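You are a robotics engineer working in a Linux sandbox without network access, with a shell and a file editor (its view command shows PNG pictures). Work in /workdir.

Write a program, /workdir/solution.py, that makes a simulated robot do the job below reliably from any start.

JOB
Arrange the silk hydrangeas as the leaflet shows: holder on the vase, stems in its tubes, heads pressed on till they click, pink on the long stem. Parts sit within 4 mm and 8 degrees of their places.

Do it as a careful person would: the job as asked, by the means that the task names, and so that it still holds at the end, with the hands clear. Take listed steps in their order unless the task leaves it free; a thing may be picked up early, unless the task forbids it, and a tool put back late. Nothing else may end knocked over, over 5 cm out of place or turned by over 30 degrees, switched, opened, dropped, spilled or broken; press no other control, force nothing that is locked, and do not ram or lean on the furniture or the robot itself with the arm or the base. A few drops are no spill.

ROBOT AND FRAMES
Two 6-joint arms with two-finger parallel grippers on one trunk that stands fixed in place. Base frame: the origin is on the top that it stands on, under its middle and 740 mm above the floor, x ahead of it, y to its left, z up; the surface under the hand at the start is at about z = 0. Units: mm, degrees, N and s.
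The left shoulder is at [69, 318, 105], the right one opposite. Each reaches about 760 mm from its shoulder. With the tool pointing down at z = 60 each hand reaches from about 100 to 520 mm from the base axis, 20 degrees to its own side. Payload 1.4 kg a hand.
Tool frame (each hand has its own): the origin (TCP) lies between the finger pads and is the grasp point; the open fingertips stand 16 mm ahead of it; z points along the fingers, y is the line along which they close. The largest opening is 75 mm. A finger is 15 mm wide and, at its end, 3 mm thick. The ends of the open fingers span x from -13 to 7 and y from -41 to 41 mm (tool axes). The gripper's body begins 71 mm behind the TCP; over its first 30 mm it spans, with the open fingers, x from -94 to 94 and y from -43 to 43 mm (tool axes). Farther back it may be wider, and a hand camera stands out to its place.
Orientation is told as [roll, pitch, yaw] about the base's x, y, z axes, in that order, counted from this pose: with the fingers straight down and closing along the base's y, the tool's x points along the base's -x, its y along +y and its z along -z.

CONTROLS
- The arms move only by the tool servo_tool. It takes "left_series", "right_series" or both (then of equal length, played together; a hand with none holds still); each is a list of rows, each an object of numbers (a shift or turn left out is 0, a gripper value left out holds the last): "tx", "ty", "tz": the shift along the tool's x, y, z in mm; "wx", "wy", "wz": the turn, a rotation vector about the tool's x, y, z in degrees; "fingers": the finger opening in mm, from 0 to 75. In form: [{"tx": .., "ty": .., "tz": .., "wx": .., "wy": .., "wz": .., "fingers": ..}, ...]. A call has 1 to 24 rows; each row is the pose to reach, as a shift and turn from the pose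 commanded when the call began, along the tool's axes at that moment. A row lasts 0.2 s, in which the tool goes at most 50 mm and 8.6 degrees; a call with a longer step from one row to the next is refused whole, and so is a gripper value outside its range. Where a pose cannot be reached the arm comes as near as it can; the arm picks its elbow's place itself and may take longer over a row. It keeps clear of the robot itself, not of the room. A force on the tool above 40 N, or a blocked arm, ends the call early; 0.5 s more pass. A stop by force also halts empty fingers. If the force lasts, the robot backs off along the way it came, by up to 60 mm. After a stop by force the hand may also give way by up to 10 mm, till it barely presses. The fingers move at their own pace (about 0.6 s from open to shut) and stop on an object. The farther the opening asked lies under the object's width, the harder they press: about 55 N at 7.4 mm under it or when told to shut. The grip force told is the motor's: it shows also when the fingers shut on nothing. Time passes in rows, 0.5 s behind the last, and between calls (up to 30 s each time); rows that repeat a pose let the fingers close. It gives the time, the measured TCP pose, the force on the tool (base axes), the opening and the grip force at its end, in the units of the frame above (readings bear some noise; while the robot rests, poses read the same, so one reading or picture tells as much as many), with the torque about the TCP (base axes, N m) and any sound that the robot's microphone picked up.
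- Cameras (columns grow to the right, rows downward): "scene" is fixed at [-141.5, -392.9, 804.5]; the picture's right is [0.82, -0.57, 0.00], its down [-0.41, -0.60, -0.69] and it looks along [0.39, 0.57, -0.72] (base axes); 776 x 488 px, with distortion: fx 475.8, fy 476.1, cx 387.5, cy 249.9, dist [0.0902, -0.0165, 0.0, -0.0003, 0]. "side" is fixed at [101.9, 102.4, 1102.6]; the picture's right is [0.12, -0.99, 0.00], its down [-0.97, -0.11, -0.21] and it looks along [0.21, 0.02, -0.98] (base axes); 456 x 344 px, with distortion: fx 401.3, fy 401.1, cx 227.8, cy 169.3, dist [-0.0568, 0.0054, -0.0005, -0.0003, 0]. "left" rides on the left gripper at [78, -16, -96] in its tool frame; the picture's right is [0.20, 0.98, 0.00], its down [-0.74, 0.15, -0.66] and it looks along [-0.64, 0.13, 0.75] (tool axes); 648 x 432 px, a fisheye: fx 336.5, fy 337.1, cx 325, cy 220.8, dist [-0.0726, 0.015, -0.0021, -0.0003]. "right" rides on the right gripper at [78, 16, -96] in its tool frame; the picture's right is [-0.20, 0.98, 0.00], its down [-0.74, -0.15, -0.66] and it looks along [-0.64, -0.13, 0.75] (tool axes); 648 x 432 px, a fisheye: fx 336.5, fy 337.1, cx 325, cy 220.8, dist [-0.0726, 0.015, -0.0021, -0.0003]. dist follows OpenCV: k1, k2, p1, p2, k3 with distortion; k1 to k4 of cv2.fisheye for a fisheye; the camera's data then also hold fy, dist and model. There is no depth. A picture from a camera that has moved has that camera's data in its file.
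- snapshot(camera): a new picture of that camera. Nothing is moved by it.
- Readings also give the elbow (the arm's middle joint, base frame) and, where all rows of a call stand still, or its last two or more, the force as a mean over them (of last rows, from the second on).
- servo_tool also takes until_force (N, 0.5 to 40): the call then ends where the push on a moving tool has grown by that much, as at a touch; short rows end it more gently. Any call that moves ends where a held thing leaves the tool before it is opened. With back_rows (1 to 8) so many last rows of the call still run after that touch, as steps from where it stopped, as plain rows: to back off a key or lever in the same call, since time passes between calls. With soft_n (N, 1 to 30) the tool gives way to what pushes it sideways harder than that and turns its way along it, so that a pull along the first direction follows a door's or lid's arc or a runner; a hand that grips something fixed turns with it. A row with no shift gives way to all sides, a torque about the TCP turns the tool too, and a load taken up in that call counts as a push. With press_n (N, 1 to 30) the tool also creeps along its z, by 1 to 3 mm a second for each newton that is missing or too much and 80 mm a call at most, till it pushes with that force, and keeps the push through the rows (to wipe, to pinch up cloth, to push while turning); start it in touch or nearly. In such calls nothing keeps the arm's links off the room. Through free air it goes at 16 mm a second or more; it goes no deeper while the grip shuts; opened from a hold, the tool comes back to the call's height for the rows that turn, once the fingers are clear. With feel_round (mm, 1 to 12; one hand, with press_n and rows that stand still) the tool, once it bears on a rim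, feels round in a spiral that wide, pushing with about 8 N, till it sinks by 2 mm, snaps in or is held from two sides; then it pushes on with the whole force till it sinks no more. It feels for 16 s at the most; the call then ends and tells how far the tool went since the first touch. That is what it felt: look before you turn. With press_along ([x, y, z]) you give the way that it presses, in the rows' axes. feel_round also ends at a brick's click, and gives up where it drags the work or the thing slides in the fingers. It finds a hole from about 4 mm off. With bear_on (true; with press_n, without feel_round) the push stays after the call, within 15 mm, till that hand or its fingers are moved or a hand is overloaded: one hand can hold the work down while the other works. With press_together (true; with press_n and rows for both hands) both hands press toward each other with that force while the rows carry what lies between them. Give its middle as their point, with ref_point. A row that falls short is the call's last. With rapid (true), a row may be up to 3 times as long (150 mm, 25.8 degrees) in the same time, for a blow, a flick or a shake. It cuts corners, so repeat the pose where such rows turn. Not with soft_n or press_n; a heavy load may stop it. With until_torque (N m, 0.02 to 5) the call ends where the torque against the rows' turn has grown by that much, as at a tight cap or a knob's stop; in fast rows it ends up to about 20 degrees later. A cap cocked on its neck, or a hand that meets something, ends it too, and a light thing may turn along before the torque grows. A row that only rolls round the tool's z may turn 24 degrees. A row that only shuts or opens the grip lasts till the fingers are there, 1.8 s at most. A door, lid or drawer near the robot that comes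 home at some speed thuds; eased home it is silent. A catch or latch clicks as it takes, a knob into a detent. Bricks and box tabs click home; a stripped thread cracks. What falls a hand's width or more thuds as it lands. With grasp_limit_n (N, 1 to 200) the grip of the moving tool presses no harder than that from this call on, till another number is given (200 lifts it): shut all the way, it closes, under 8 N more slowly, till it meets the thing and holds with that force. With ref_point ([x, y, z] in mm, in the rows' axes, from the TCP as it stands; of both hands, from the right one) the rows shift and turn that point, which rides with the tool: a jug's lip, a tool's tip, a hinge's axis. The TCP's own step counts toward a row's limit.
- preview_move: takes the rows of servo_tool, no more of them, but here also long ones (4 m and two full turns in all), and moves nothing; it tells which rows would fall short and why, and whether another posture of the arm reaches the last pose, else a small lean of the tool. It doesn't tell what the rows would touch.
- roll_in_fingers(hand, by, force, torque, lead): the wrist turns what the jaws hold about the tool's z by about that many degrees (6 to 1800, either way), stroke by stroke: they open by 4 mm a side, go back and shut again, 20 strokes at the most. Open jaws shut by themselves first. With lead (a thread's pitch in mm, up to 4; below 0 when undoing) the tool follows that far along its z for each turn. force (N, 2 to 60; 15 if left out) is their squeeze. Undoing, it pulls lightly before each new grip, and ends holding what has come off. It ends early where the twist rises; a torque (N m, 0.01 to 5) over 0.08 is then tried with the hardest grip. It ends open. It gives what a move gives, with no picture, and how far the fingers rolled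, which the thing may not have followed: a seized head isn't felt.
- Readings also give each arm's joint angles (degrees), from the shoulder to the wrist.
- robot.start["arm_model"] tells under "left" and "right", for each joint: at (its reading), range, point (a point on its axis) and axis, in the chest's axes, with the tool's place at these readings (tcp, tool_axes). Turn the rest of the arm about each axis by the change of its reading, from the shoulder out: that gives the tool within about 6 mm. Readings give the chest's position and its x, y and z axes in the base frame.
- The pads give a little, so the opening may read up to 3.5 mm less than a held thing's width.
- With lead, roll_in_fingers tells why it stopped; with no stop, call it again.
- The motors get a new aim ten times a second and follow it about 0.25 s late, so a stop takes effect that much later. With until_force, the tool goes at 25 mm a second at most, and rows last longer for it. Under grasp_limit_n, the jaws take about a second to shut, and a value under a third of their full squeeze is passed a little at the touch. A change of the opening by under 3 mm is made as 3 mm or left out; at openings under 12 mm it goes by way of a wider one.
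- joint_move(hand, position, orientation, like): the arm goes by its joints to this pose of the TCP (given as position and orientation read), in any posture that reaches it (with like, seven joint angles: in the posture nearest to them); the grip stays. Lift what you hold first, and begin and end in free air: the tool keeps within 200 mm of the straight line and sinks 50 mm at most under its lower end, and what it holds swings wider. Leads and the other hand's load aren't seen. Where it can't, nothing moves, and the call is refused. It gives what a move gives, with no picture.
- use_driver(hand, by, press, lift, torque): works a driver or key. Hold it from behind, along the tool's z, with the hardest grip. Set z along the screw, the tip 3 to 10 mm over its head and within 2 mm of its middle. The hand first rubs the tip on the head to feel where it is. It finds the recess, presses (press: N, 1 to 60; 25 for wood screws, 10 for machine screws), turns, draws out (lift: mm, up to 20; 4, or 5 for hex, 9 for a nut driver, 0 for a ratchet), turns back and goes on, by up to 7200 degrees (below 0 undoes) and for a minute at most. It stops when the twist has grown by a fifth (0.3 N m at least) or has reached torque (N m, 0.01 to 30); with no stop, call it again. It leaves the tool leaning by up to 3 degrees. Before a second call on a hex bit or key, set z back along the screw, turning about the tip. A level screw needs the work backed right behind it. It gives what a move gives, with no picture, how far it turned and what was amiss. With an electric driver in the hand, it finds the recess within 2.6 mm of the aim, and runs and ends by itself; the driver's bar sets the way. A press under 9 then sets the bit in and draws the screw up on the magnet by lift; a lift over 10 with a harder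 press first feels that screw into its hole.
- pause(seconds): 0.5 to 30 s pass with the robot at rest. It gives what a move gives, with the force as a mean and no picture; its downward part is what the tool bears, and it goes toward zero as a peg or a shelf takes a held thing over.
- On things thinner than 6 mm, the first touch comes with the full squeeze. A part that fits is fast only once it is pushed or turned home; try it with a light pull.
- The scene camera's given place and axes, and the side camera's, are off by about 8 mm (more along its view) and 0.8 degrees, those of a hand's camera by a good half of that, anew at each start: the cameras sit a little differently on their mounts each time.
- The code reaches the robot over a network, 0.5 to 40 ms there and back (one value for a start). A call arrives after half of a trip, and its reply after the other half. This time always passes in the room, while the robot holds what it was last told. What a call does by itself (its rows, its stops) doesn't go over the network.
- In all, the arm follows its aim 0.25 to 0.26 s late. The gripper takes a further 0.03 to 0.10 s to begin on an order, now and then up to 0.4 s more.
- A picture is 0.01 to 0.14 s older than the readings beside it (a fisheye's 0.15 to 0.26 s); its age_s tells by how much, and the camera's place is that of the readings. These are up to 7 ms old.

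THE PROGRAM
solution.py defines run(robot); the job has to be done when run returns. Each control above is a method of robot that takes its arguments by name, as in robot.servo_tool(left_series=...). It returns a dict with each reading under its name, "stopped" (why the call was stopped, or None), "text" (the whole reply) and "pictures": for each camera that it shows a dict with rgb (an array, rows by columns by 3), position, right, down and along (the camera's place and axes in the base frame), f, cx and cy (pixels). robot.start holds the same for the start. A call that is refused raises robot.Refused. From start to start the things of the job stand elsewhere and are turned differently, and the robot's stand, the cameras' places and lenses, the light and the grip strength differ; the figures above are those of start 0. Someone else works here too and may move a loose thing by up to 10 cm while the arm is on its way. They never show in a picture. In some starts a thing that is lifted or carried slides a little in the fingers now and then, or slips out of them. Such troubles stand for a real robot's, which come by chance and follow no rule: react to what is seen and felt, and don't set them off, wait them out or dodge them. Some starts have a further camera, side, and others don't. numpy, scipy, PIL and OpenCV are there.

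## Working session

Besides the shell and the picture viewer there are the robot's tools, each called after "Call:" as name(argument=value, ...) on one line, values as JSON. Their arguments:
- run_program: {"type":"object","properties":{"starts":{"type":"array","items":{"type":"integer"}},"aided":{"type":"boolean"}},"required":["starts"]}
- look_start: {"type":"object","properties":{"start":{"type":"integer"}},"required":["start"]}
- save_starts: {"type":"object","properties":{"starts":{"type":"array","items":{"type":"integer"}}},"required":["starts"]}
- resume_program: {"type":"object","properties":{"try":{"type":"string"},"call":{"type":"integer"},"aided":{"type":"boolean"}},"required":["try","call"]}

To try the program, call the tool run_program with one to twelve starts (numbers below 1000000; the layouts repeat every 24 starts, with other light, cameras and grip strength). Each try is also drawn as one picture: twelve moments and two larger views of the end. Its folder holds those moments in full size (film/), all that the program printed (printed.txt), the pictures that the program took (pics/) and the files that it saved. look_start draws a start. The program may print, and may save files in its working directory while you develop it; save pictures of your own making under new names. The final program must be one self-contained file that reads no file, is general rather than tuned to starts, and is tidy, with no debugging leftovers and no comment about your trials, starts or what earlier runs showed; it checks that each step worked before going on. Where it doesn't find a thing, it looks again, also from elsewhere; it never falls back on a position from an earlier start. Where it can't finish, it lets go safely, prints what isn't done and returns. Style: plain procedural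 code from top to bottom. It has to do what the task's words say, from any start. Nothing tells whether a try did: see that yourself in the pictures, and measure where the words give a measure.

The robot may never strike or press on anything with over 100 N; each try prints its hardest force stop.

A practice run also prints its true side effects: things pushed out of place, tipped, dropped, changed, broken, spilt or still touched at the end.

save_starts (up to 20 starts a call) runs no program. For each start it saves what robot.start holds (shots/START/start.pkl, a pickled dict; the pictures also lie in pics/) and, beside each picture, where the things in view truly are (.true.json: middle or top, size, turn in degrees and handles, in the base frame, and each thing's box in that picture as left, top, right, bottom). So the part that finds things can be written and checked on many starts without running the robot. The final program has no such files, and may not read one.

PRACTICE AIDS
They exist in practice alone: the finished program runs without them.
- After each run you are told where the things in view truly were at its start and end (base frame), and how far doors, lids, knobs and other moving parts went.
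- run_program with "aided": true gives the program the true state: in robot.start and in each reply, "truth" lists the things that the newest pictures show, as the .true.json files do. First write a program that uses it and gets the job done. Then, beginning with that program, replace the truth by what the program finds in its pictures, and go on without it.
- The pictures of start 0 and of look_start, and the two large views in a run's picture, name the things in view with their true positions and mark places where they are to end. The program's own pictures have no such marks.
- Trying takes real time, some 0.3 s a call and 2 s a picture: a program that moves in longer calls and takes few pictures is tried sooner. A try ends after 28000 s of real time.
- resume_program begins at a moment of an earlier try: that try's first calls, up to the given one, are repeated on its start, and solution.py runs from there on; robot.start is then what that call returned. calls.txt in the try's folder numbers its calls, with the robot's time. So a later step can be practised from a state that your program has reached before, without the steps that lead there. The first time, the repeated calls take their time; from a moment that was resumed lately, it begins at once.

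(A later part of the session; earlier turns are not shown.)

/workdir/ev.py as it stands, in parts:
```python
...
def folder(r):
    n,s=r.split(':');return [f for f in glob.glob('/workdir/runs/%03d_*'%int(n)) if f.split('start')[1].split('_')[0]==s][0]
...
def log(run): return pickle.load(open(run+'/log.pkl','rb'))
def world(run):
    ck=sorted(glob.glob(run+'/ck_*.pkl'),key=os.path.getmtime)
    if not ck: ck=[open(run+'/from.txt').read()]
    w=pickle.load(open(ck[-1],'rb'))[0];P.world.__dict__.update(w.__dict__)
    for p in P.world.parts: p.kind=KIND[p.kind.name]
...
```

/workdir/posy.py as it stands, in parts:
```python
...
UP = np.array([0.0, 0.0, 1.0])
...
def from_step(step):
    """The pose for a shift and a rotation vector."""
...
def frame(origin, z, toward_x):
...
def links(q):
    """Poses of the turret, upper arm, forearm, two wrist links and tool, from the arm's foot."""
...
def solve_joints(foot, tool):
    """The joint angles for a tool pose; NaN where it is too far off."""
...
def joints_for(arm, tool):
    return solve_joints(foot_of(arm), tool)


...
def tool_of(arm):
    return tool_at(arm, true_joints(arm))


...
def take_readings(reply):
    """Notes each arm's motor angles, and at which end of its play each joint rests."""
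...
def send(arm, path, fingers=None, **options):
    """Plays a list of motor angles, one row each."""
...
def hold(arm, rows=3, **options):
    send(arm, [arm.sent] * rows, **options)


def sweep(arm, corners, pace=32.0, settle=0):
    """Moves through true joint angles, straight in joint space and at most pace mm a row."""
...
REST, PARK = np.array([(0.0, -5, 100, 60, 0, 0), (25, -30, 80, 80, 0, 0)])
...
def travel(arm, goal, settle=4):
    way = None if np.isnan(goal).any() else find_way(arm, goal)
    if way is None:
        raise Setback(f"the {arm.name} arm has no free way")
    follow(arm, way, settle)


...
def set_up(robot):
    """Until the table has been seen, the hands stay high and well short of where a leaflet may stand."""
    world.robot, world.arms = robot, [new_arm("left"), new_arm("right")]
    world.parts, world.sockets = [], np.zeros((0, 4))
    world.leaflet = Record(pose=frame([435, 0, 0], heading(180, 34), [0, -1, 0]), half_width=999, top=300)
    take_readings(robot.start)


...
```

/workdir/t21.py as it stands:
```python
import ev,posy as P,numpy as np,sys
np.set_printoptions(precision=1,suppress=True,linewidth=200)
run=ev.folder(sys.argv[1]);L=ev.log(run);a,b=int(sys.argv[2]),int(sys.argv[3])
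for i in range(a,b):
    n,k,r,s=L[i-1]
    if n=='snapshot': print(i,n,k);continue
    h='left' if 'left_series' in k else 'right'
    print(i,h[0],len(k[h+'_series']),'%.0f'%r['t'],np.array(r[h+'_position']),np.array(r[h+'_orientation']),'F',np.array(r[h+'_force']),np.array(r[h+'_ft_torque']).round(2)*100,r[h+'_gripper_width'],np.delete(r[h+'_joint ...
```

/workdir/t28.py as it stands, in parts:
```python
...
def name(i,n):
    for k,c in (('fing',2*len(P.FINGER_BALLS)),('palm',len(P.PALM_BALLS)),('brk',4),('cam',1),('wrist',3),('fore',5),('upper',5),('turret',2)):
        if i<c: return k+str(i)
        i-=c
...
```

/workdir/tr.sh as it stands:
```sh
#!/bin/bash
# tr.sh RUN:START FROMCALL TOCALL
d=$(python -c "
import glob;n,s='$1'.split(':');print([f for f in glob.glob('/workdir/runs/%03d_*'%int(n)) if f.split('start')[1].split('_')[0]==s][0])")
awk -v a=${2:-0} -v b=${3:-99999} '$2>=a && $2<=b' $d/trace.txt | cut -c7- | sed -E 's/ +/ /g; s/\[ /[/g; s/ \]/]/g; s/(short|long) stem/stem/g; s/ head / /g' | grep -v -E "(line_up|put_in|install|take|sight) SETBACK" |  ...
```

View /workdir/tmp/b.png

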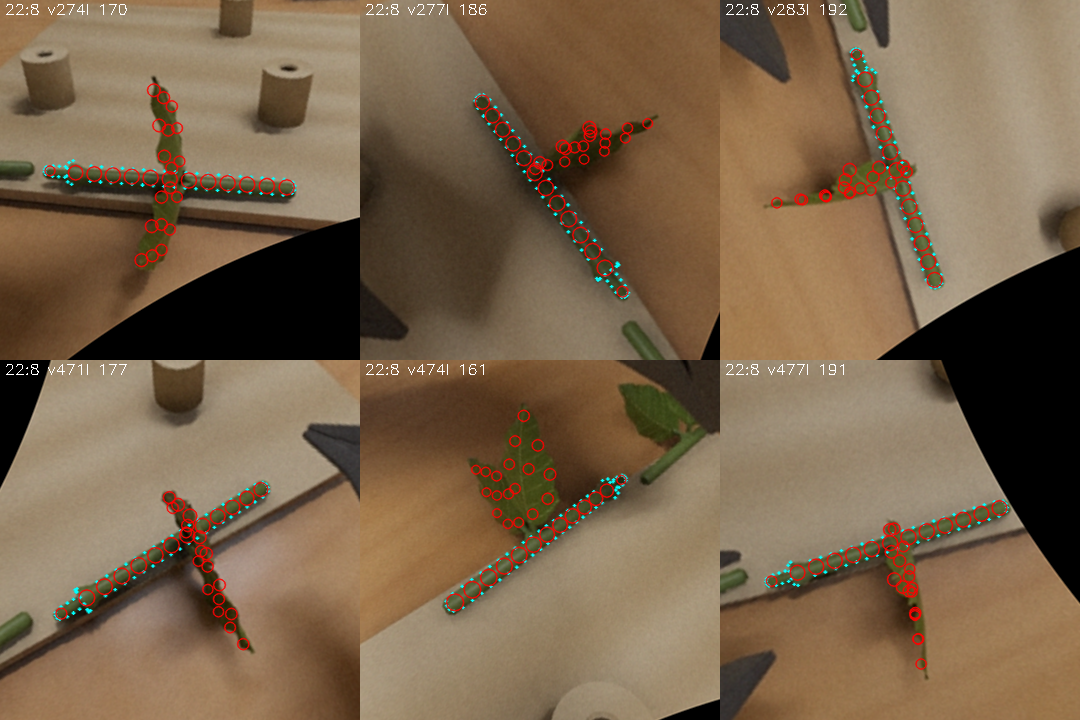

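```bash
cd /workdir; ./tr.sh 22:13 275 700 | grep -E "take <|creep|hold .*width [1-9]|SETBACK|install|!!|choose|misfit|False \(|NO WAY" | cut -c1-150|head -120
```

```text
 275 misfit <stem 6> -> [0.8 0.4 3.6 2.2] 
 275 install <stem 5> <holder 1> .
 277 misfit <stem 5> -> [292.6 131.2 56.4 70.1] 
 281 choose <stem 5> -> plan(left cost 4.9 grip [-47.5 0. 45.7 157.8 8.9 79.9]) 
 281 take <stem 5> plan(left cost 4.9 grip [-47.5 0. 45.7 157.8 8.9 79.9])
 284 hold left width 25.8
 297 creep left -> [-0.5 -0.4 -0.6 0.1 -0.4 0.6] F [2.3 -1.2 -0.1] 
 298 hold left width 5.1
 307 creep left 6 2 -> [1.9 -0.2 0.3 -0.7 0.1 0.4] F [0.3 1.4 -2.7] 
 308 choose <stem 5> None 2.00 -> plan(left cost 8.3 grip [-47.1 -1. 48. 156.6 15.3 79.3]) 
 317 choose <stem 5> None [0.] 0.50 
 318 creep left 6 2 -> [-0.4 -0. -0.7 0.3 0.1 -0.2] F [2.4 -1.9 2.3] 
 320 find_way right [-2.6 2.8 151.3 -17.6 -70. 66.8] NO WAY (2s)
 326 choose <stem 5> None 2.00 -> plan(left cost 3.9 grip [-46.5 0.4 49.6 158.7 8.4 78.4]) 
 330 find_way right [49.3 -38.6 164.4 -4.6 40.5 107.4] NO WAY 
 334 choose <stem 5> None [0.] 0.50 
 335 creep left 6 2 -> [-0.5 -0.2 0.5 -0.1 0. 0.] F [-5.1 4.5 -1.2] 
 341 choose <stem 5> None 2.00 -> plan(left cost 8.2 grip [-45.4 -0.7 47.9 160.3 5.3 78.7]) 
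 350 choose <stem 5> None [0.] 0.50 -> plan(left cost 3.6 grip [-47.1 0.3 48.7 159.2 6.1 78.8]) 
 355 creep left 10 0.80 -> [1.9 -0.3 -4.5 -0.6 -2. -2.5] F [-3.4 1.6 -3.4] 
 359 choose <stem 5> None [0.] 0.50 -> plan(left cost 3.4 grip [-47.5 0.6 49.9 158.9 6.6 79.3]) 
 364 creep left 10 0.80 -> [-1.3 -2.3 -1.1 -0.6 -1.4 -1.5] F [8.7 -6.2 3.8] 
 370 choose <stem 5> None [0.] 0.50 -> plan(left cost 3.4 grip [-47.3 0.7 49.7 159.3 6.4 78.4]) 
 375 creep left 10 0.80 -> [1.1 0.7 -2. 0.1 -1.3 -1.1] F [6.1 -4.6 2.5] 
 380 choose <stem 5> None [0.] 0.50 -> plan(left cost 4.0 grip [-47.9 0.7 49. 159. 6.9 78.]) 
 385 creep left 10 0.80 -> [1.1 -0.9 -4.3 -0.6 -1.6 -1.9] F [-2.1 0.9 -2.9] 
 391 creep left 3 0.90 -> [0.7 0.5 12.1 -0.3 -0.8 -1.3] F [4.4 -4. 1.9] 
 396 creep left 6 2 -> [0.6 -0.7 -3.3 -0.1 -1.7 0.2] F [-4.2 1.8 -3.3] 
 404 choose <stem 5> None 2.00 -> plan(left cost 3.5 grip [-47.9 0.7 49. 159. 6.9 78.]) (2s)
 414 choose <stem 5> None [0.] 0.50 
 415 creep left 6 2 -> [-0. 0. 0.3 0. -0. 0.] F [0. -0.2 1.4] 
 420 find_way right [0.1 22.2 95.9 57.6 -58.3 -45.] NO WAY 
 425 choose <stem 5> None 2.00 -> plan(left cost 8.2 grip [-45.5 -0.7 48.1 159.7 4.1 79.2]) 
 435 choose <stem 5> None [0.] 0.50 -> plan(left cost 3.9 grip [-46.3 -0.5 48.5 158.9 6.3 78.8]) 
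 440 creep left 10 0.80 -> [-1.3 1.4 -6.9 -0.4 0.6 -0.4] F [4.4 -4.8 0.5] 
 445 choose <stem 5> None [0.] 0.50 -> plan(left cost 3.7 grip [-45.7 0.5 48.6 159.5 4.6 79.1]) 
 450 creep left 10 0.80 -> [0.2 -0.6 -5.8 -0.3 0.5 0.7] F [-1.5 1.1 -2.3] 
 456 choose <stem 5> None [0.] 0.50 -> plan(left cost 4.1 grip [-45.6 0.4 48.1 159.7 4.7 79.]) 
 461 creep left 10 0.80 -> [0.4 -0.8 -5.8 -0.4 -0.5 0.8] F [1.6 -1. 0.6] 
 467 choose <stem 5> None [0.] 0.50 -> plan(left cost 3.9 grip [-46.3 0.5 48.5 159.5 4.9 79.2]) 
 472 creep left 10 0.80 -> [1.2 -0.7 -5.5 -0.4 -0.2 0.8] F [-0.4 0.5 -1.1] 
 476 choose <stem 5> None [0.] 0.50 -> plan(left cost 4.1 grip [-47.3 0. 49.4 159.5 5.9 79.2]) 
 481 creep left 10 0.80 -> [1.3 -0.6 -6.3 -0.4 -0.8 0.] F [-1.7 0.2 -2.9] 
 485 choose <stem 5> None [0.] 0.50 
 491 creep left 6 2 -> [1.5 -0.7 -7.8 -0.5 -1. 0.] F [1.3 -0.5 -0.2] 
 496 find_way right [53.7 -26.7 167. -19.9 15.5 -94.] NO WAY (2s)
 499 choose <stem 5> None 2.00 -> plan(left cost 8.9 grip [-46.9 0.6 48.9 160.5 1.1 79.8]) 
 509 choose <stem 5> None [0.] 0.50 -> plan(left cost 3.7 grip [-45.6 -1.2 48.2 160.7 2.1 79.8]) 
 514 creep left 10 0.80 -> [3.8 -1.7 -1.4 -1. 1. 0.2] F [-2. 1. -3.1] 
 515 find_way right [68.2 22.8 103.6 63.5 54.9 -12.] NO WAY 
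 515 find_way right [69.9 10.3 113.1 43.6 65.3 -6.8] NO WAY 
 518 choose <stem 5> None [0.] 0.50 -> plan(left cost 7.0 grip [-47. -1. 47.8 159.4 5.5 78.7]) 
 523 creep left 10 0.80 -> [0.5 0.9 -2.7 -0.4 1.3 -1.7] F [3.4 -3.9 0.4] 
 528 choose <stem 5> None [0.] 0.50 -> plan(left cost 4.7 grip [-46.7 0.1 49.1 159.8 4.6 79.3]) 
 533 creep left 10 0.80 -> [1.1 -0.7 -5. -0.5 1.3 -0.2] F [3.1 -2.8 0.2] 
 555 creep left 3 0.90 -> [-0.6 -0.3 2.8 0.4 0.2 -0.2] F [0.3 -1.4 2.5] 
 556 hold left width 25.8
 565 creep left 15 3 -> [-5. 0.8 5.4 0.1 -1.2 -0.6] F [-1.9 0.8 -3.1] 
 567 misfit <stem 5> -> [0.7 10.8 0.4 3.4] 
 574 misfit <stem 5> -> [0.7 1.1 3. 0.4] 
 574 install <stem 7> <holder 1> .
 576 misfit <stem 7> -> [395.2 31.9 104.7 92.5] 
 580 choose <stem 7> -> plan(left cost 4.1 grip [59. -0. 27.2 122.2 -37.7 -94.8]) (4s)
 580 take <stem 7> plan(left cost 4.1 grip [59. -0. 27.2 122.2 -37.7 -94.8])
 585 hold left width 25.8
 594 creep left -> [-0.2 -0.6 -1.8 0.4 -0.1 -0.6] F [-3.8 -1.3 7.4] 
 595 hold left width 5.1
 604 creep left 6 2 -> [0.9 -0.4 -0.9 -0.1 -0.3 0.5] F [0.6 0.1 -3.3] 
 605 choose <stem 7> None 2.00 -> plan(left cost 1.0 grip [56.3 0.6 27.1 123.5 -40.6 -90.1]) 
 613 choose <stem 7> None [0.] 0.50 -> plan(left cost 0.9 grip [60.7 0.1 30.7 125. -36.9 -93.5]) 
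 620 creep left 10 0.80 -> [-0.2 0.2 0.2 -1.5 -2.3 0.2] F [4. -1.7 -0.9] 
 625 choose <stem 7> None [0.] 0.50 -> plan(left cost 0.9 grip [61. 0.7 31.1 124.3 -38.3 -92.9]) 
 630 creep left 10 0.80 -> [0.6 0.1 -0.5 -1.3 -1.9 2.] F [1. -0.5 0.] 
 643 creep left 3 0.90 -> [-0.1 0.5 0.7 -1. -1.7 -0.5] F [0.2 0. 1.3] 
 644 hold left width 26.2
 650 creep left 15 3 -> [0.6 -1.7 1.2 -0.2 -0.2 -1.1] F [3.2 -3.2 -2.2] 
 652 misfit <stem 7> -> [0.5 8.7 2. 0.5] 
 657 misfit <stem 7> -> [0.4 0.7 1.9 0.] 
 657 install <stem 6> <holder 1> .
 659 misfit <stem 6> -> [2. 0.3 4.4 0.8] 
 664 confirm <holder 1> [v662r v664l] 4 -> False (fit 0.60 cov 0.60) => [375.1 -93.7 80.3] az 110 tilt 0.6 moved [0. -0. -0. -0. -0. -0.] 
 664 confirm <holder 1> [v662r v664l] 12 -> False (fit 0.62 cov 0.60) => [375.1 -93.7 80.3] az 110 tilt 0.6 moved [0. -0. -0. -0. -0. -0.] 
 674 misfit <stem 6> -> [1.5 1.2 4.1 3.3] 
 678 misfit <stem 6> -> [1.3 0.3 3.4 1.9] 
 678 install <stem 5> <holder 1> .
 680 misfit <stem 5> -> [1.5 1.4 3. 1.] 
 685 misfit <stem 5> -> [0.7 0.7 3.1 6.1] 
 687 find_way right [7.6 -10.2 115.2 33.1 -46.5 -75.2] NO WAY (2s)
 687 find_way right [-11.9 -2.1 115.7 54.9 -71.3 -48.3] NO WAY 
 687 find_way right [-5.7 3.4 106.3 64.9 -49.3 -16.2] NO WAY 
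 689 choose <stem 5> -> plan(left cost 1.8 grip [56.9 -0. 29.2 89.6 -84.6 -58.]) (2s)
 689 take <stem 5> plan(left cost 1.8 grip [56.9 -0. 29.2 89.6 -84.6 -58.])
 694 hold left width 25.8
```

```bash
cd /workdir; python t21.py 22:13 351 392 | cut -c1-170; python t21.py 22:13 462 473 | cut -c1-170; python ev.py 110 e3 22:13@359,467
```

```text
351 l 4 718 [ 362.7 -121.1  189.3] [-2.6 34.9 66.9] F [ 4.2 -6.1  5.4] [ 6. 10.  4.] 5.1 [ 40.6  41.8  45.9  77.6  57.9 112.6]
352 l 4 719 [ 361.3 -120.1  196. ] [-4.3 35.4 65. ] F [ 7.2 -6.9  2.4] [ 9. -4.  5.] 5.1 [ 40.5  41.   46.   77.4  57.5 111.4]
353 l 4 720 [ 360.7 -121.   187.3] [-3.8 36.  64.9] F [ 4.6 -3.7  2.3] [14. -1.  7.] 5.1 [ 40.4  40.6  49.   75.1  56.8 111.2]
354 l 4 722 [ 360.9 -121.2  185.7] [-3.7 36.5 64.9] F [ 0.9 -0.9 -1.3] [ 7. -7.  6.] 5.1 [ 40.3  40.6  49.6  74.6  56.3 111. ]
355 l 5 723 [ 359.2 -121.8  191.9] [-3.7 37.3 64.7] F [-3.4  1.6 -3.4] [ 2. -9.  4.] 5.1 [ 40.3  40.6  48.7  75.2  55.4 111. ]
356 snapshot {'camera': 'right'}
357 r 24 729 [ 392.5 -214.3  175. ] [-69.2 -38.  135.2] F [-1.   0.6  1.2] [-5.  8. -9.] 0.0 [ -6.6 -22.4 139.7   7.2  29.6 -81. ]
358 snapshot {'camera': 'right'}
359 snapshot {'camera': 'left'}
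360 l 4 732 [ 359.6 -121.6  190.5] [-3.5 37.4 64.8] F [ 5.1 -3.4  2. ] [7. 1. 7.] 5.1 [ 40.2  40.5  49.1  75.1  55.3 111. ]
361 l 4 733 [ 359.7 -121.5  190.5] [-3.5 37.4 64.8] F [ 1.6 -2.4 -0.1] [5. 1. 3.] 5.1 [ 40.2  40.5  49.1  75.1  55.3 111. ]
362 l 4 734 [ 359.8 -121.4  190.5] [-3.5 37.4 64.8] F [ 1.7 -2.5  0.8] [ 6. -1.  5.] 5.1 [ 40.2  40.5  49.1  75.1  55.3 111. ]
363 l 4 736 [ 360.3 -121.3  190.3] [-3.1 37.4 65.6] F [ 2.4 -1.9  0.4] [ 3. -2. -6.] 5.1 [ 40.2  40.5  49.2  75.   55.3 111.6]
364 l 3 737 [ 358.7 -119.9  197.2] [-3.9 37.6 65.1] F [ 8.7 -6.2  3.8] [ 4.  2. -4.] 5.1 [ 40.1  39.5  49.6  75.   55.3 111.6]
365 snapshot {'camera': 'right'}
366 r 24 742 [ 226.9 -295.6  568.6] [-123.    -2.4  107.3] F [ 1.6 -2.4 -1. ] [-1. 10.  8.] 0.0 [ 23.1 -57.6 111.4   3.   96.2 -91.2]
367 r 24 748 [237.1  -4.  273.4] [-68.2 -12.1 138.5] F [1.1 0.3 1.4] [ 9. -5.  5.] 0.0 [ 75.4 -29.7 124.9  17.5 110.5 -68.6]
368 r 22 753 [ 314.8 -124.9   99.8] [-49.7  36.   87.4] F [-1.4 -3.9 -0.8] [ 4. 11.  1.] 0.0 [ 64.6  17.  115.9  53.1 148.3 -36.5]
369 snapshot {'camera': 'right'}
370 snapshot {'camera': 'left'}
371 l 5 755 [ 356.7 -122.8  192.4] [-4.5 35.7 65.1] F [-0.3  1.5 -2.4] [-8. -1. -5.] 5.1 [ 41.1  39.3  50.1  74.4  57.5 112.4]
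372 l 3 756 [ 355.8 -123.3  193.3] [-4.3 36.2 65.1] F [-4.5  2.8 -3.7] [ 5. -8. -2.] 5.1 [ 41.1  39.3  50.1  74.3  57.  112.5]
373 l 3 758 [ 356.1 -123.2  193.6] [-4.3 36.3 65.1] F [ 2.6 -1.4  0.8] [ 6. -3. -4.] 5.1 [ 41.   39.2  50.1  74.3  56.9 112.5]
374 l 3 759 [ 357.1 -124.3  194.5] [-5.3 36.6 64.1] F [ 5.  -3.6  2.8] [15.  1.  7.] 5.1 [ 41.   39.2  50.1  73.7  56.7 112. ]
375 l 3 760 [ 357.6 -124.3  194.5] [-5.1 36.6 64.5] F [ 6.1 -4.6  2.5] [ 3. -2. -4.] 5.1 [ 40.9  39.2  50.2  73.6  56.7 112.2]
376 snapshot {'camera': 'right'}
377 r 24 766 [ 230.2 -191.9  158.9] [-25.2 -31.4  78.9] F [-0.6  2.2  3.6] [-9.  4. -5.] 0.0 [ 41.3 -44.3 131.1  53.8  92.8 -31.4]
378 r 16 770 [ 294.8 -198.7  162.1] [-69.7 -20.  133.6] F [-0.5  1.9  3.6] [-2. 12. -7.] 0.0 [  5.  -60.4 157.6  19.1  47.3 -87.3]
379 snapshot {'camera': 'right'}
380 snapshot {'camera': 'left'}
381 l 3 772 [ 357.4 -123.4  194.2] [-4.7 36.6 65.1] F [ 8.8 -5.7  4.1] [ 6.  0. -1.] 5.1 [ 40.9  38.9  50.8  73.4  56.7 112.6]
382 l 3 774 [ 357.8 -122.9  193.2] [-4.7 36.5 65.2] F [ 3.9 -2.5  0.2] [-3.  5. -4.] 5.1 [ 40.9  38.8  51.1  73.2  56.8 112.7]
383 l 3 775 [ 357.4 -123.5  192.1] [-4.6 36.5 65.2] F [ 7.6 -5.5  2.2] [-3.  9. -5.] 5.1 [ 40.9  38.8  51.4  73.   56.8 112.7]
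384 l 3 776 [ 357.9 -123.2  192. ] [-4.6 36.5 65.2] F [ 0.   0.8 -1.7] [-6. -1. -9.] 5.1 [ 40.9  38.8  51.4  73.   56.8 112.7]
385 l 3 777 [ 358.2 -122.9  192.1] [-4.7 36.5 65.3] F [-2.1  0.9 -2.9] [-4. -5. -3.] 5.1 [ 40.8  38.8  51.4  73.   56.8 112.7]
386 l 3 778 [ 358.7 -122.8  191.3] [-4.6 36.4 65.3] F [ 0.4 -0.9  1.7] [-4. 10. -2.] 5.1 [ 40.8  38.8  51.5  72.9  56.9 112.7]
387 l 3 779 [ 358.6 -126.4  188.5] [-5.7 38.  63.8] F [ 5.2 -3.   6.7] [15.  9.  6.] 5.1 [ 40.8  38.8  53.2  70.4  55.4 112. ]
388 l 4 781 [ 359.8 -120.   184.5] [-5.5 35.3 65.1] F [ 2.7 -1.3  0.6] [-13.  -2.  -7.] 5.1 [ 40.8  37.6  54.6  70.7  58.2 112.5]
389 l 3 782 [ 359.9 -119.9  184.3] [-5.2 35.3 65.6] F [ 3.2 -2.4  1.5] [ 5. -5. -2.] 5.1 [ 40.8  37.6  54.6  70.8  58.2 112.9]
390 l 3 783 [ 361.6 -121.7  185.3] [-5.7 35.8 65.6] F [ 4.2 -2.9  2.5] [10. -2. -1.] 5.1 [ 40.8  37.6  54.7  69.9  58.  113.3]
391 l 3 784 [ 360.1 -120.9  182.4] [-5.4 35.8 65.3] F [ 4.4 -4.   1.9] [11.  1. 11.] 5.1 [ 40.7  37.6  55.4  69.8  57.8 112.8]
462 snapshot {'camera': 'right'}
463 r 24 952 [ 387.5 -243.1  449.1] [-77.2 -58.8 111.7] F [ 1.  -1.5  4.5] [ 1. 11.  6.] 0.0 [ -3.6 -22.6  84.8  36.   54.  -35.4]
464 r 24 957 [ 264.  -130.8  171.7] [-68.9 -12.7 102.8] F [-1.2 -2.4 -1.9] [-2. 10.  4.] 0.0 [ 74.3 -37.5 148.8  13.1 141.4 -48.4]
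465 r 9 959 [ 305.9 -107.2  132.6] [-64.7   8.3  95.4] F [-1.  -3.7 -1.1] [-3. 11.  4.] 0.0 [ 68.6  -9.7 139.8   9.9 146.5 -54.3]
466 snapshot {'camera': 'right'}
467 snapshot {'camera': 'left'}
468 l 3 962 [ 361.1 -123.3  189.5] [-3.6 35.4 67.8] F [-1.3 -0.8 -1. ] [7. 0. 4.] 5.1 [ 41.   39.1  50.9  73.3  58.1 114.7]
469 l 4 963 [ 361.3 -123.3  189.6] [-3.6 35.5 67.7] F [ 1.  -1.4 -0.1] [11. -1.  8.] 5.1 [ 41.   39.1  51.   73.1  58.  114.7]
470 l 4 964 [ 360.9 -123.1  189.6] [-4.  35.6 67. ] F [-3.1 -0.3 -2.5] [6. 1. 3.] 5.1 [ 41.   39.1  51.   73.1  58.  114.1]
471 l 4 966 [ 361.3 -123.5  190.8] [-3.7 35.8 67.5] F [ 1.9 -1.   0.3] [ 12. -10.   2.] 5.1 [ 41.   39.1  50.8  73.2  57.8 114.6]
472 l 4 967 [ 361.4 -123.7  189.8] [-3.6 35.9 67.7] F [-0.4  0.5 -1.1] [ 1. -6. -4.] 5.1 [ 40.9  39.   51.1  72.9  57.7 114.7]
```

View /workdir/tmp/a.png

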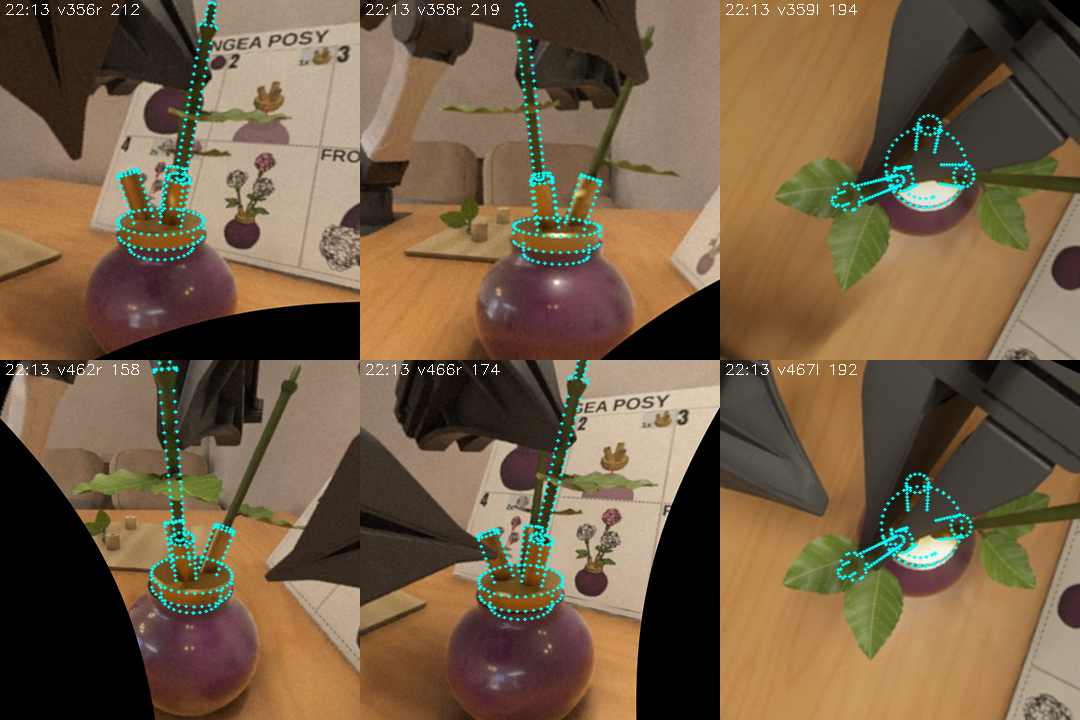

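```bash
cd /workdir; cat > t33.py <<'E'
import ev,posy as P,numpy as np,sys,os
np.set_printoptions(precision=2,suppress=True,linewidth=200)
run=ev.folder(sys.argv[1]);L=ev.log(run);ev.world(run);a,b=int(sys.argv[2]),int(sys.argv[3]);W=P.world
first=int(open(run+'/first.txt').read()) if os.path.exists(run+'/first.txt') else 0
for i in range(a,b):
    n,k,r,s=L[i-1-first]
    if n=='snapshot': continue
    h=0 if 'left_series' in k else 1;arm=W.arms[h];q0=arm.q;P.take_readings(r);row=k[arm.name+'_series'][-1]
    want=P.solve_joints(np.eye(4),P.links(s[h])[-1]@P.from_step([row[a] for a in 'tx ty tz wx wy wz'.split()]))
    print(i,arm.name[0],len(k[arm.name+'_series']),'q',arm.q.round(1),'moved',arm.q-q0,'lead',want-arm.q)
E
python t33.py 22:13 456 482 | grep ' l '; python t33.py 22:13 524 566 | grep ' l '
```

```text
457 l 3 q [ -41.1   39.2   49.9   73.9   31.4 -114.6] moved [   6.48    4.2    10.1     3.4    16.49 -136.71] lead [ 0.68  0.26 -3.33  2.9   1.82  0.46]
458 l 3 q [ -41.1   39.2   50.    73.8   31.7 -114.9] moved [ 0.02  0.    0.1  -0.1   0.29 -0.29] lead [ 0.68  0.29 -3.26  2.58  1.67  0.54]
459 l 3 q [ -41.1   39.2   50.    73.8   31.7 -115.1] moved [ 0.    0.    0.    0.   -0.   -0.21] lead [ 0.69  0.31 -3.4   2.97  1.7   0.69]
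460 l 3 q [ -41.1   39.2   50.1   73.8   31.7 -115.2] moved [-0.02  0.    0.1   0.    0.01 -0.12] lead [ 0.72  0.32 -3.5   2.97  1.7   0.99]
461 l 3 q [ -41.    39.2   50.5   73.6   31.8 -115.2] moved [ 0.09  0.    0.4  -0.2   0.06  0.08] lead [ 0.63  0.33 -3.9   3.19  1.29  0.99]
468 l 3 q [ -41.    39.1   50.9   73.3   31.8 -114.8] moved [-0.03  0.    0.4  -0.3   0.07  0.47] lead [ 0.68  0.41 -3.89  2.98  1.84  1.96]
469 l 4 q [ -41.    39.1   51.    73.1   32.  -114.7] moved [ 0.03  0.    0.1  -0.2   0.12  0.07] lead [ 0.67  0.4  -4.15  3.38  1.7   2.03]
470 l 4 q [ -41.    39.1   51.    73.1   32.  -114.1] moved [0.02 0.   0.   0.   0.07 0.59] lead [ 0.67  0.38 -4.12  3.36  1.68  1.52]
471 l 4 q [ -41.    39.1   50.8   73.2   32.2 -114.6] moved [ 0.01  0.   -0.2   0.1   0.18 -0.47] lead [ 0.68  0.38 -3.9   3.25  1.55  0.69]
472 l 4 q [ -40.9   39.    51.1   72.9   32.3 -114.7] moved [ 0.05 -0.1   0.3  -0.3   0.09 -0.15] lead [ 0.64  0.47 -4.19  3.54  1.18  0.98]
477 l 4 q [ -40.9   39.    51.1   72.9   32.7 -114.8] moved [ 0.02  0.    0.    0.    0.39 -0.04] lead [ 0.64  0.44 -4.08  3.55  1.48  1.07]
478 l 4 q [ -40.9   39.    51.1   73.    32.7 -114.7] moved [ 0.    0.    0.    0.1  -0.    0.08] lead [ 0.66  0.41 -4.05  3.42  1.21  1.02]
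479 l 4 q [ -40.8   39.    50.8   73.3   32.7 -114.7] moved [ 0.04  0.   -0.3   0.3  -0.02 -0.04] lead [ 0.64  0.4  -3.75  3.12  1.05  1.1 ]
480 l 3 q [ -40.9   39.    51.2   73.    32.7 -114.7] moved [-0.05  0.    0.4  -0.3   0.03  0.  ] lead [ 0.71  0.38 -4.1   3.41  0.89  1.12]
481 l 4 q [ -40.8   38.8   51.6   72.6   32.8 -114.7] moved [ 0.08 -0.2   0.4  -0.4   0.08 -0.01] lead [ 0.64  0.58 -4.54  3.82  0.72  1.14]
529 l 3 q [ -41.6   39.6   49.2   74.5   30.5 -115. ] moved [ 0.09 -0.6   1.8  -0.8   0.18 -0.07] lead [ 0.53 -0.33 -2.74  3.12  0.84  0.43]
530 l 3 q [ -41.6   39.6   49.2   74.4   30.5 -115.6] moved [-0.01  0.    0.   -0.1   0.01 -0.63] lead [ 0.6  -0.84 -3.27  2.73  0.8   0.87]
531 l 3 q [ -41.6   39.2   49.8   73.8   30.5 -115.6] moved [ 0.01 -0.4   0.6  -0.6  -0.03 -0.03] lead [ 0.63 -0.71 -3.76  2.96  0.8   0.99]
532 l 3 q [ -41.6   39.1   49.9   73.8   30.5 -115.6] moved [ 0.01 -0.1   0.1   0.    0.    0.01] lead [ 0.65 -1.04 -3.09  2.52  0.77  0.55]
533 l 3 q [ -41.6   39.1   49.9   73.8   30.5 -115.6] moved [0.01 0.   0.   0.   0.   0.01] lead [ 0.66 -1.22 -3.08  2.22  0.75  0.51]
534 l 3 q [ -41.5   39.1   50.5   73.1   30.6 -115.5] moved [ 0.08  0.    0.6  -0.7   0.12  0.13] lead [ 0.6   1.11 -3.21  2.7  -0.41  1.84]
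535 l 3 q [ -41.4   38.8   51.5   72.4   31.1 -115.3] moved [ 0.11 -0.3   1.   -0.7   0.46  0.19] lead [ 0.53  1.09 -1.74  3.04 -1.06  1.83]
536 l 3 q [ -41.3   38.8   51.5   72.4   31.1 -115. ] moved [0.08 0.   0.   0.   0.03 0.36] lead [ 0.5   0.78 -1.67  3.03 -1.29  1.59]
537 l 3 q [ -41.3   38.5   52.    72.    31.  -115. ] moved [ 0.   -0.3   0.5  -0.4  -0.04 -0.05] lead [ 0.57  0.86 -2.12  3.45 -1.33  1.52]
538 l 3 q [ -41.3   38.4   52.3   71.9   31.  -115.4] moved [ 0.02 -0.1   0.3  -0.1  -0.02 -0.36] lead [ 0.6   0.71 -2.23  3.14 -1.4   0.76]
539 l 3 q [ -41.3   38.2   54.4   71.2   29.6 -115.3] moved [-0.03 -0.2   2.1  -0.7  -1.46  0.04] lead [ 0.67  0.71 -2.88  3.35 -0.21  2.06]
540 l 3 q [ -41.3   37.3   55.2   69.5   30.2 -115.8] moved [ 0.01 -0.9   0.8  -1.7   0.63 -0.49] lead [ 0.68 -0.75 -3.26  2.06  1.49  0.99]
541 l 3 q [ -41.3   37.4   55.2   69.6   30.3 -115.8] moved [-0.    0.1   0.    0.1   0.05 -0.  ] lead [ 0.7  -0.61 -3.17  3.21  1.47  1.07]
542 l 3 q [ -41.3   37.3   55.3   69.6   30.3 -115.8] moved [ 0.02 -0.1   0.1   0.    0.01  0.02] lead [ 0.69 -0.32 -3.45  3.36  1.46  1.11]
543 l 3 q [ -41.3   37.3   55.3   69.6   30.3 -115.6] moved [0.   0.   0.   0.   0.01 0.19] lead [ 0.7  -0.21 -2.87  2.91  1.1   1.97]
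544 l 3 q [ -41.3   37.4   56.7   69.2   29.4 -115.3] moved [ 0.    0.1   1.4  -0.4  -0.88  0.34] lead [ 0.7  -0.23 -2.21  2.89 -0.07  1.74]
545 l 3 q [ -41.3   37.2   57.    68.5   29.6 -115.7] moved [ 0.   -0.2   0.3  -0.7   0.18 -0.37] lead [ 0.71 -1.37 -2.3   1.33  1.85  0.73]
546 l 3 q [ -41.3   36.9   57.5   68.1   29.6 -115.7] moved [-0.01 -0.3   0.5  -0.4   0.01 -0.07] lead [ 0.72 -1.41 -2.56  1.78  1.92  0.64]
547 l 3 q [ -41.2   36.4   57.6   68.    30.  -116.1] moved [ 0.08 -0.47  0.1  -0.1   0.4  -0.36] lead [ 0.65 -1.3  -2.34  1.8   1.56  0.86]
548 l 3 q [ -41.2   36.4   58.7   67.5   29.5 -115.9] moved [-0.01 -0.03  1.1  -0.5  -0.53  0.17] lead [ 0.68 -0.92 -2.16  2.21  0.18  2.06]
549 l 3 q [ -41.2   36.1   58.9   66.8   29.8 -115.8] moved [ 0.02 -0.31  0.2  -0.7   0.33  0.16] lead [ 0.67 -1.37 -2.16  1.42  1.74  1.66]
550 l 3 q [ -41.2   36.    59.2   66.9   29.5 -115.7] moved [ 0.   -0.08  0.3   0.1  -0.3   0.09] lead [ 0.69 -0.91 -2.27  2.84  0.07  1.45]
551 l 3 q [ -41.2   36.2   59.4   66.8   29.5 -115.6] moved [-0.01  0.18  0.2  -0.1  -0.04  0.03] lead [ 0.71  0.75 -2.24  2.54 -0.14  1.97]
552 l 4 q [ -40.4   36.    59.5   66.7   31.2 -114.8] moved [ 0.78 -0.18  0.1  -0.1   1.72  0.81] lead [ 1.18  1.17 -2.12  2.33  1.51  1.86]
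553 l 3 q [ -40.4   36.2   59.6   66.7   31.6 -114.4] moved [0.05 0.18 0.1  0.   0.45 0.44] lead [ 0.99  1.19 -2.03  2.08  1.43  1.78]
554 l 3 q [ -40.4   36.1   59.6   66.7   31.6 -114. ] moved [ 0.   -0.08  0.    0.   -0.02  0.39] lead [ 0.91  1.31 -1.87  1.91 -0.15  1.63]
555 l 3 q [ -40.4   36.1   59.6   66.7   31.6 -114. ] moved [-0.01 -0.01  0.    0.   -0.   -0.01] lead [ 0.86  1.42 -1.76  1.78  0.12  1.53]
556 l 2 q [ -40.4   36.1   60.    66.3   31.6 -114. ] moved [-0.02  0.02  0.4  -0.4  -0.05 -0.03] lead [ 0.88  1.41 -2.16  2.18  0.17  1.56]
557 l 6 q [ -39.9   36.1   59.8   67.3   31.6 -114. ] moved [ 0.5  -0.02 -0.2   1.    0.03  0.06] lead [ 0.81  1.   -3.44  3.22  0.08  1.5 ]
558 l 8 q [ -39.2   36.2   56.7   71.4   31.6 -113. ] moved [ 0.69  0.09 -3.1   4.1  -0.02  0.98] lead [ 0.93  0.61 -3.94  3.36  0.07  1.89]
559 l 6 q [ -38.2   36.2   54.5   74.3   31.6 -111.8] moved [ 0.99  0.   -2.2   2.9   0.03  1.21] lead [ 0.85  0.43 -4.51  3.69  0.02  1.88]
560 l 7 q [ -37.4   36.2   52.    77.1   31.6 -110.6] moved [ 0.83  0.   -2.5   2.8  -0.02  1.2 ] lead [ 0.87  0.3  -4.35  3.5   0.04  1.73]
561 l 6 q [ -36.4   36.1   51.2   78.3   32.  -109.9] moved [ 0.98 -0.1  -0.8   1.2   0.45  0.69] lead [ 1.04  0.31 -5.35  4.43  1.72  1.99]
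562 l 5 q [ -36.5   36.1   50.9   78.6   32.1 -109.8] moved [-0.07  0.   -0.3   0.3   0.06  0.09] lead [ 0.81  0.22 -5.17  4.07  1.27  1.59]
563 l 5 q [ -36.5   36.1   50.7   78.8   31.5 -109.9] moved [-0.03  0.   -0.2   0.2  -0.59 -0.1 ] lead [ 0.61  0.15 -5.15  3.98 -0.18  1.5 ]
564 l 5 q [ -36.6   36.1   49.5   79.7   31.4 -109.8] moved [-0.06  0.   -1.2   0.9  -0.07  0.12] lead [ 0.51  0.11 -4.13  3.23  0.07  1.22]
565 l 4 q [ -36.7   36.1   49.6   79.7   31.4 -109.8] moved [-0.11  0.    0.1   0.   -0.05 -0.03] lead [ 0.49  0.07 -4.35  3.31  0.22  1.17]
```

```bash
cd /workdir; cat > solution.py <<'E'
import sys;sys.path.insert(0,'/workdir')
import os;os.environ['OMP_NUM_THREADS']='1';os.environ['OPENBLAS_NUM_THREADS']='1'
import pickle,re,numpy as np,posy as P
from posy import *
np.set_printoptions(precision=2,suppress=True,linewidth=200)
def run(robot):
    set_up(robot);L,R=world.arms
    for arm in world.arms:
        sweep(arm,[np.r_[arm.q[0],REST[1:]]]);hold(arm,1,fingers=0);travel(arm,REST)
    def check(tag):
        out=[];base=L.sent
        for s in (1,-1):
            send(L,np.linspace(L.sent,base-s*2,4)[1:]);send(L,list(np.linspace(L.sent,base+s*1.5,4)[1:])+[base+s*1.5]*2);out.append(L.sent-L.q)
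        print(tag,'mean lead',(out[0]+out[1])/2)
    def resync():
        r=robot.pause(seconds=0.5);t=r['t']
        r2=robot.joint_move(hand='left',position=r['left_position'],orientation=r['left_orientation'],like=r['left_joint angles'])
        print('  jm',np.array(r2['left_position'])-r['left_position'],np.array(r2['left_joint angles'])-r['left_joint angles'],r2['t']-t,r2['stopped'],r2['left_gripper_width'],[l for l in r2['text'].split('\n') if not l.startswith(('left_','right_','chest','t:'))])
        L.sent=None;take_readings(r);take_readings(r2)
    check('start');resync();check('after null resync')
    travel(R,np.array([60.,0,90,60,0,0]))
    for k in range(2):
        try: sweep(L,[np.array([-70.,0,90,60,0,0])])
        except Setback as e: print(e)
        if k: resync()
        sweep(L,[REST]);check('after reach, resync %d'%k)
        resync();check('fixed')
    travel(R,REST)
    for k in range(2):
        try: sweep(L,[np.array([0.,10,100,-90,0,0])][:0]+[np.array([0.,-5,100,60,97,0])])
        except Setback as e: print(e)
        if k: resync()
        sweep(L,[REST]);check('after limit, resync %d'%k);resync()
    for k in range(2):
        q=joints_for(L,frame([110,520,60],-UP,[-1,0,0]));q0=joints_for(L,frame([110,520,200],-UP,[-1,0,0]));sweep(L,[q0,q])
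        try: send(L,[joints_for(L,frame([110,520,z],-UP,[-1,0,0])) for z in np.linspace(55,-20,20)],until_force=12)
        except Setback as e: print(e,tool_of(L)[:3,3],L.force)
        if k: resync()
        sweep(L,[q0,REST]);check('after force, resync %d'%k);resync()
E
```

```text
(no output)
```

Call:
run_program(starts=[1], aided=true)

```text
start 1: the program crashed; ended at 48 s after 32 calls; force stops 0; side effects: none; picture: runs/024_start1/film.png
truly, at the start (base frame, mm): posy vase middle [403.0, -61.0, 40.0], turned 131.0 degrees; stem holder middle [253.0, -298.0, 35.0], turned -168.0 degrees; long flower stem middle [552.0, 337.0, 31.0], turned 45.0 degrees; short flower stem middle [280.0, 257.0, 27.0], turned -171.0 degrees; short flower stem middle [169.0, 211.0, 19.0], turned 110.0 degrees; hydrangea head middle [282.0, -396.0, 56.0], turned -100.0 degrees; hydrangea head middle [423.0, -294.0, 56.0], turned -100.0 degrees; hydrangea head middle [401.0, -417.0, 56.0], turned -100.0 degrees; parts board middle [345.0, 265.0, 17.0], turned -90.0 degrees; parts board middle [353.0, -343.0, 15.0], turned -100.0 degrees; leaflet middle [626.0, -28.0, 133.0], turned -92.0 degrees
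truly, at the end (base frame, mm): posy vase middle [403.0, -61.0, 40.0], turned 131.0 degrees; stem holder middle [253.0, -298.0, 35.0], turned -168.0 degrees; long flower stem middle [552.0, 337.0, 31.0], turned 45.0 degrees; short flower stem middle [280.0, 257.0, 27.0], turned -171.0 degrees; short flower stem middle [169.0, 211.0, 19.0], turned 110.0 degrees; hydrangea head middle [282.0, -396.0, 56.0], turned -100.0 degrees; hydrangea head middle [423.0, -294.0, 56.0], turned -100.0 degrees; hydrangea head middle [401.0, -417.0, 56.0], turned -100.0 degrees; parts board middle [345.0, 265.0, 17.0], turned -90.0 degrees; leaflet middle [626.0, -28.0, 133.0], turned -92.0 degrees; parts board middle [353.0, -343.0, 15.0], turned -100.0 degrees
start mean lead [-0.   -0.07 -0.26  0.04 -0.03  0.01]
  jm [-0.2  0.2 -0.5] [-0.1 -0.1  0.   0.1  0.  -0.1 -0.1] 0.6999999999999993 None 0.0 []
after null resync mean lead [-0.03 -0.06 -0.13  0.02 -0.01 -0.07]
the left arm was stopped: out of reach
after reach, resync 0 mean lead [ 0.8  -0.92  1.18 -0.8   0.36 -0.58]
  jm [-0.2  0.3 -0.4] [-0.1  0.   0.   0.1  0.  -0.1 -0.1] 0.7000000000000028 None 0.0 []
fixed mean lead [ 0.01 -0.15 -0.13 -0.13  0.05 -0.05]
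the left arm was stopped: out of reach
Traceback (most recent call last):
  File "solution.py", line 25, in run
    if k: resync()
          ~~~~~~^^
  File "solution.py", line 17, in resync
    r2=robot.joint_move(hand='left',position=r['left_position'],orientation=r['left_orientation'],like=r['left_joint angles'])
Refused: it found no way there; nothing moved
```

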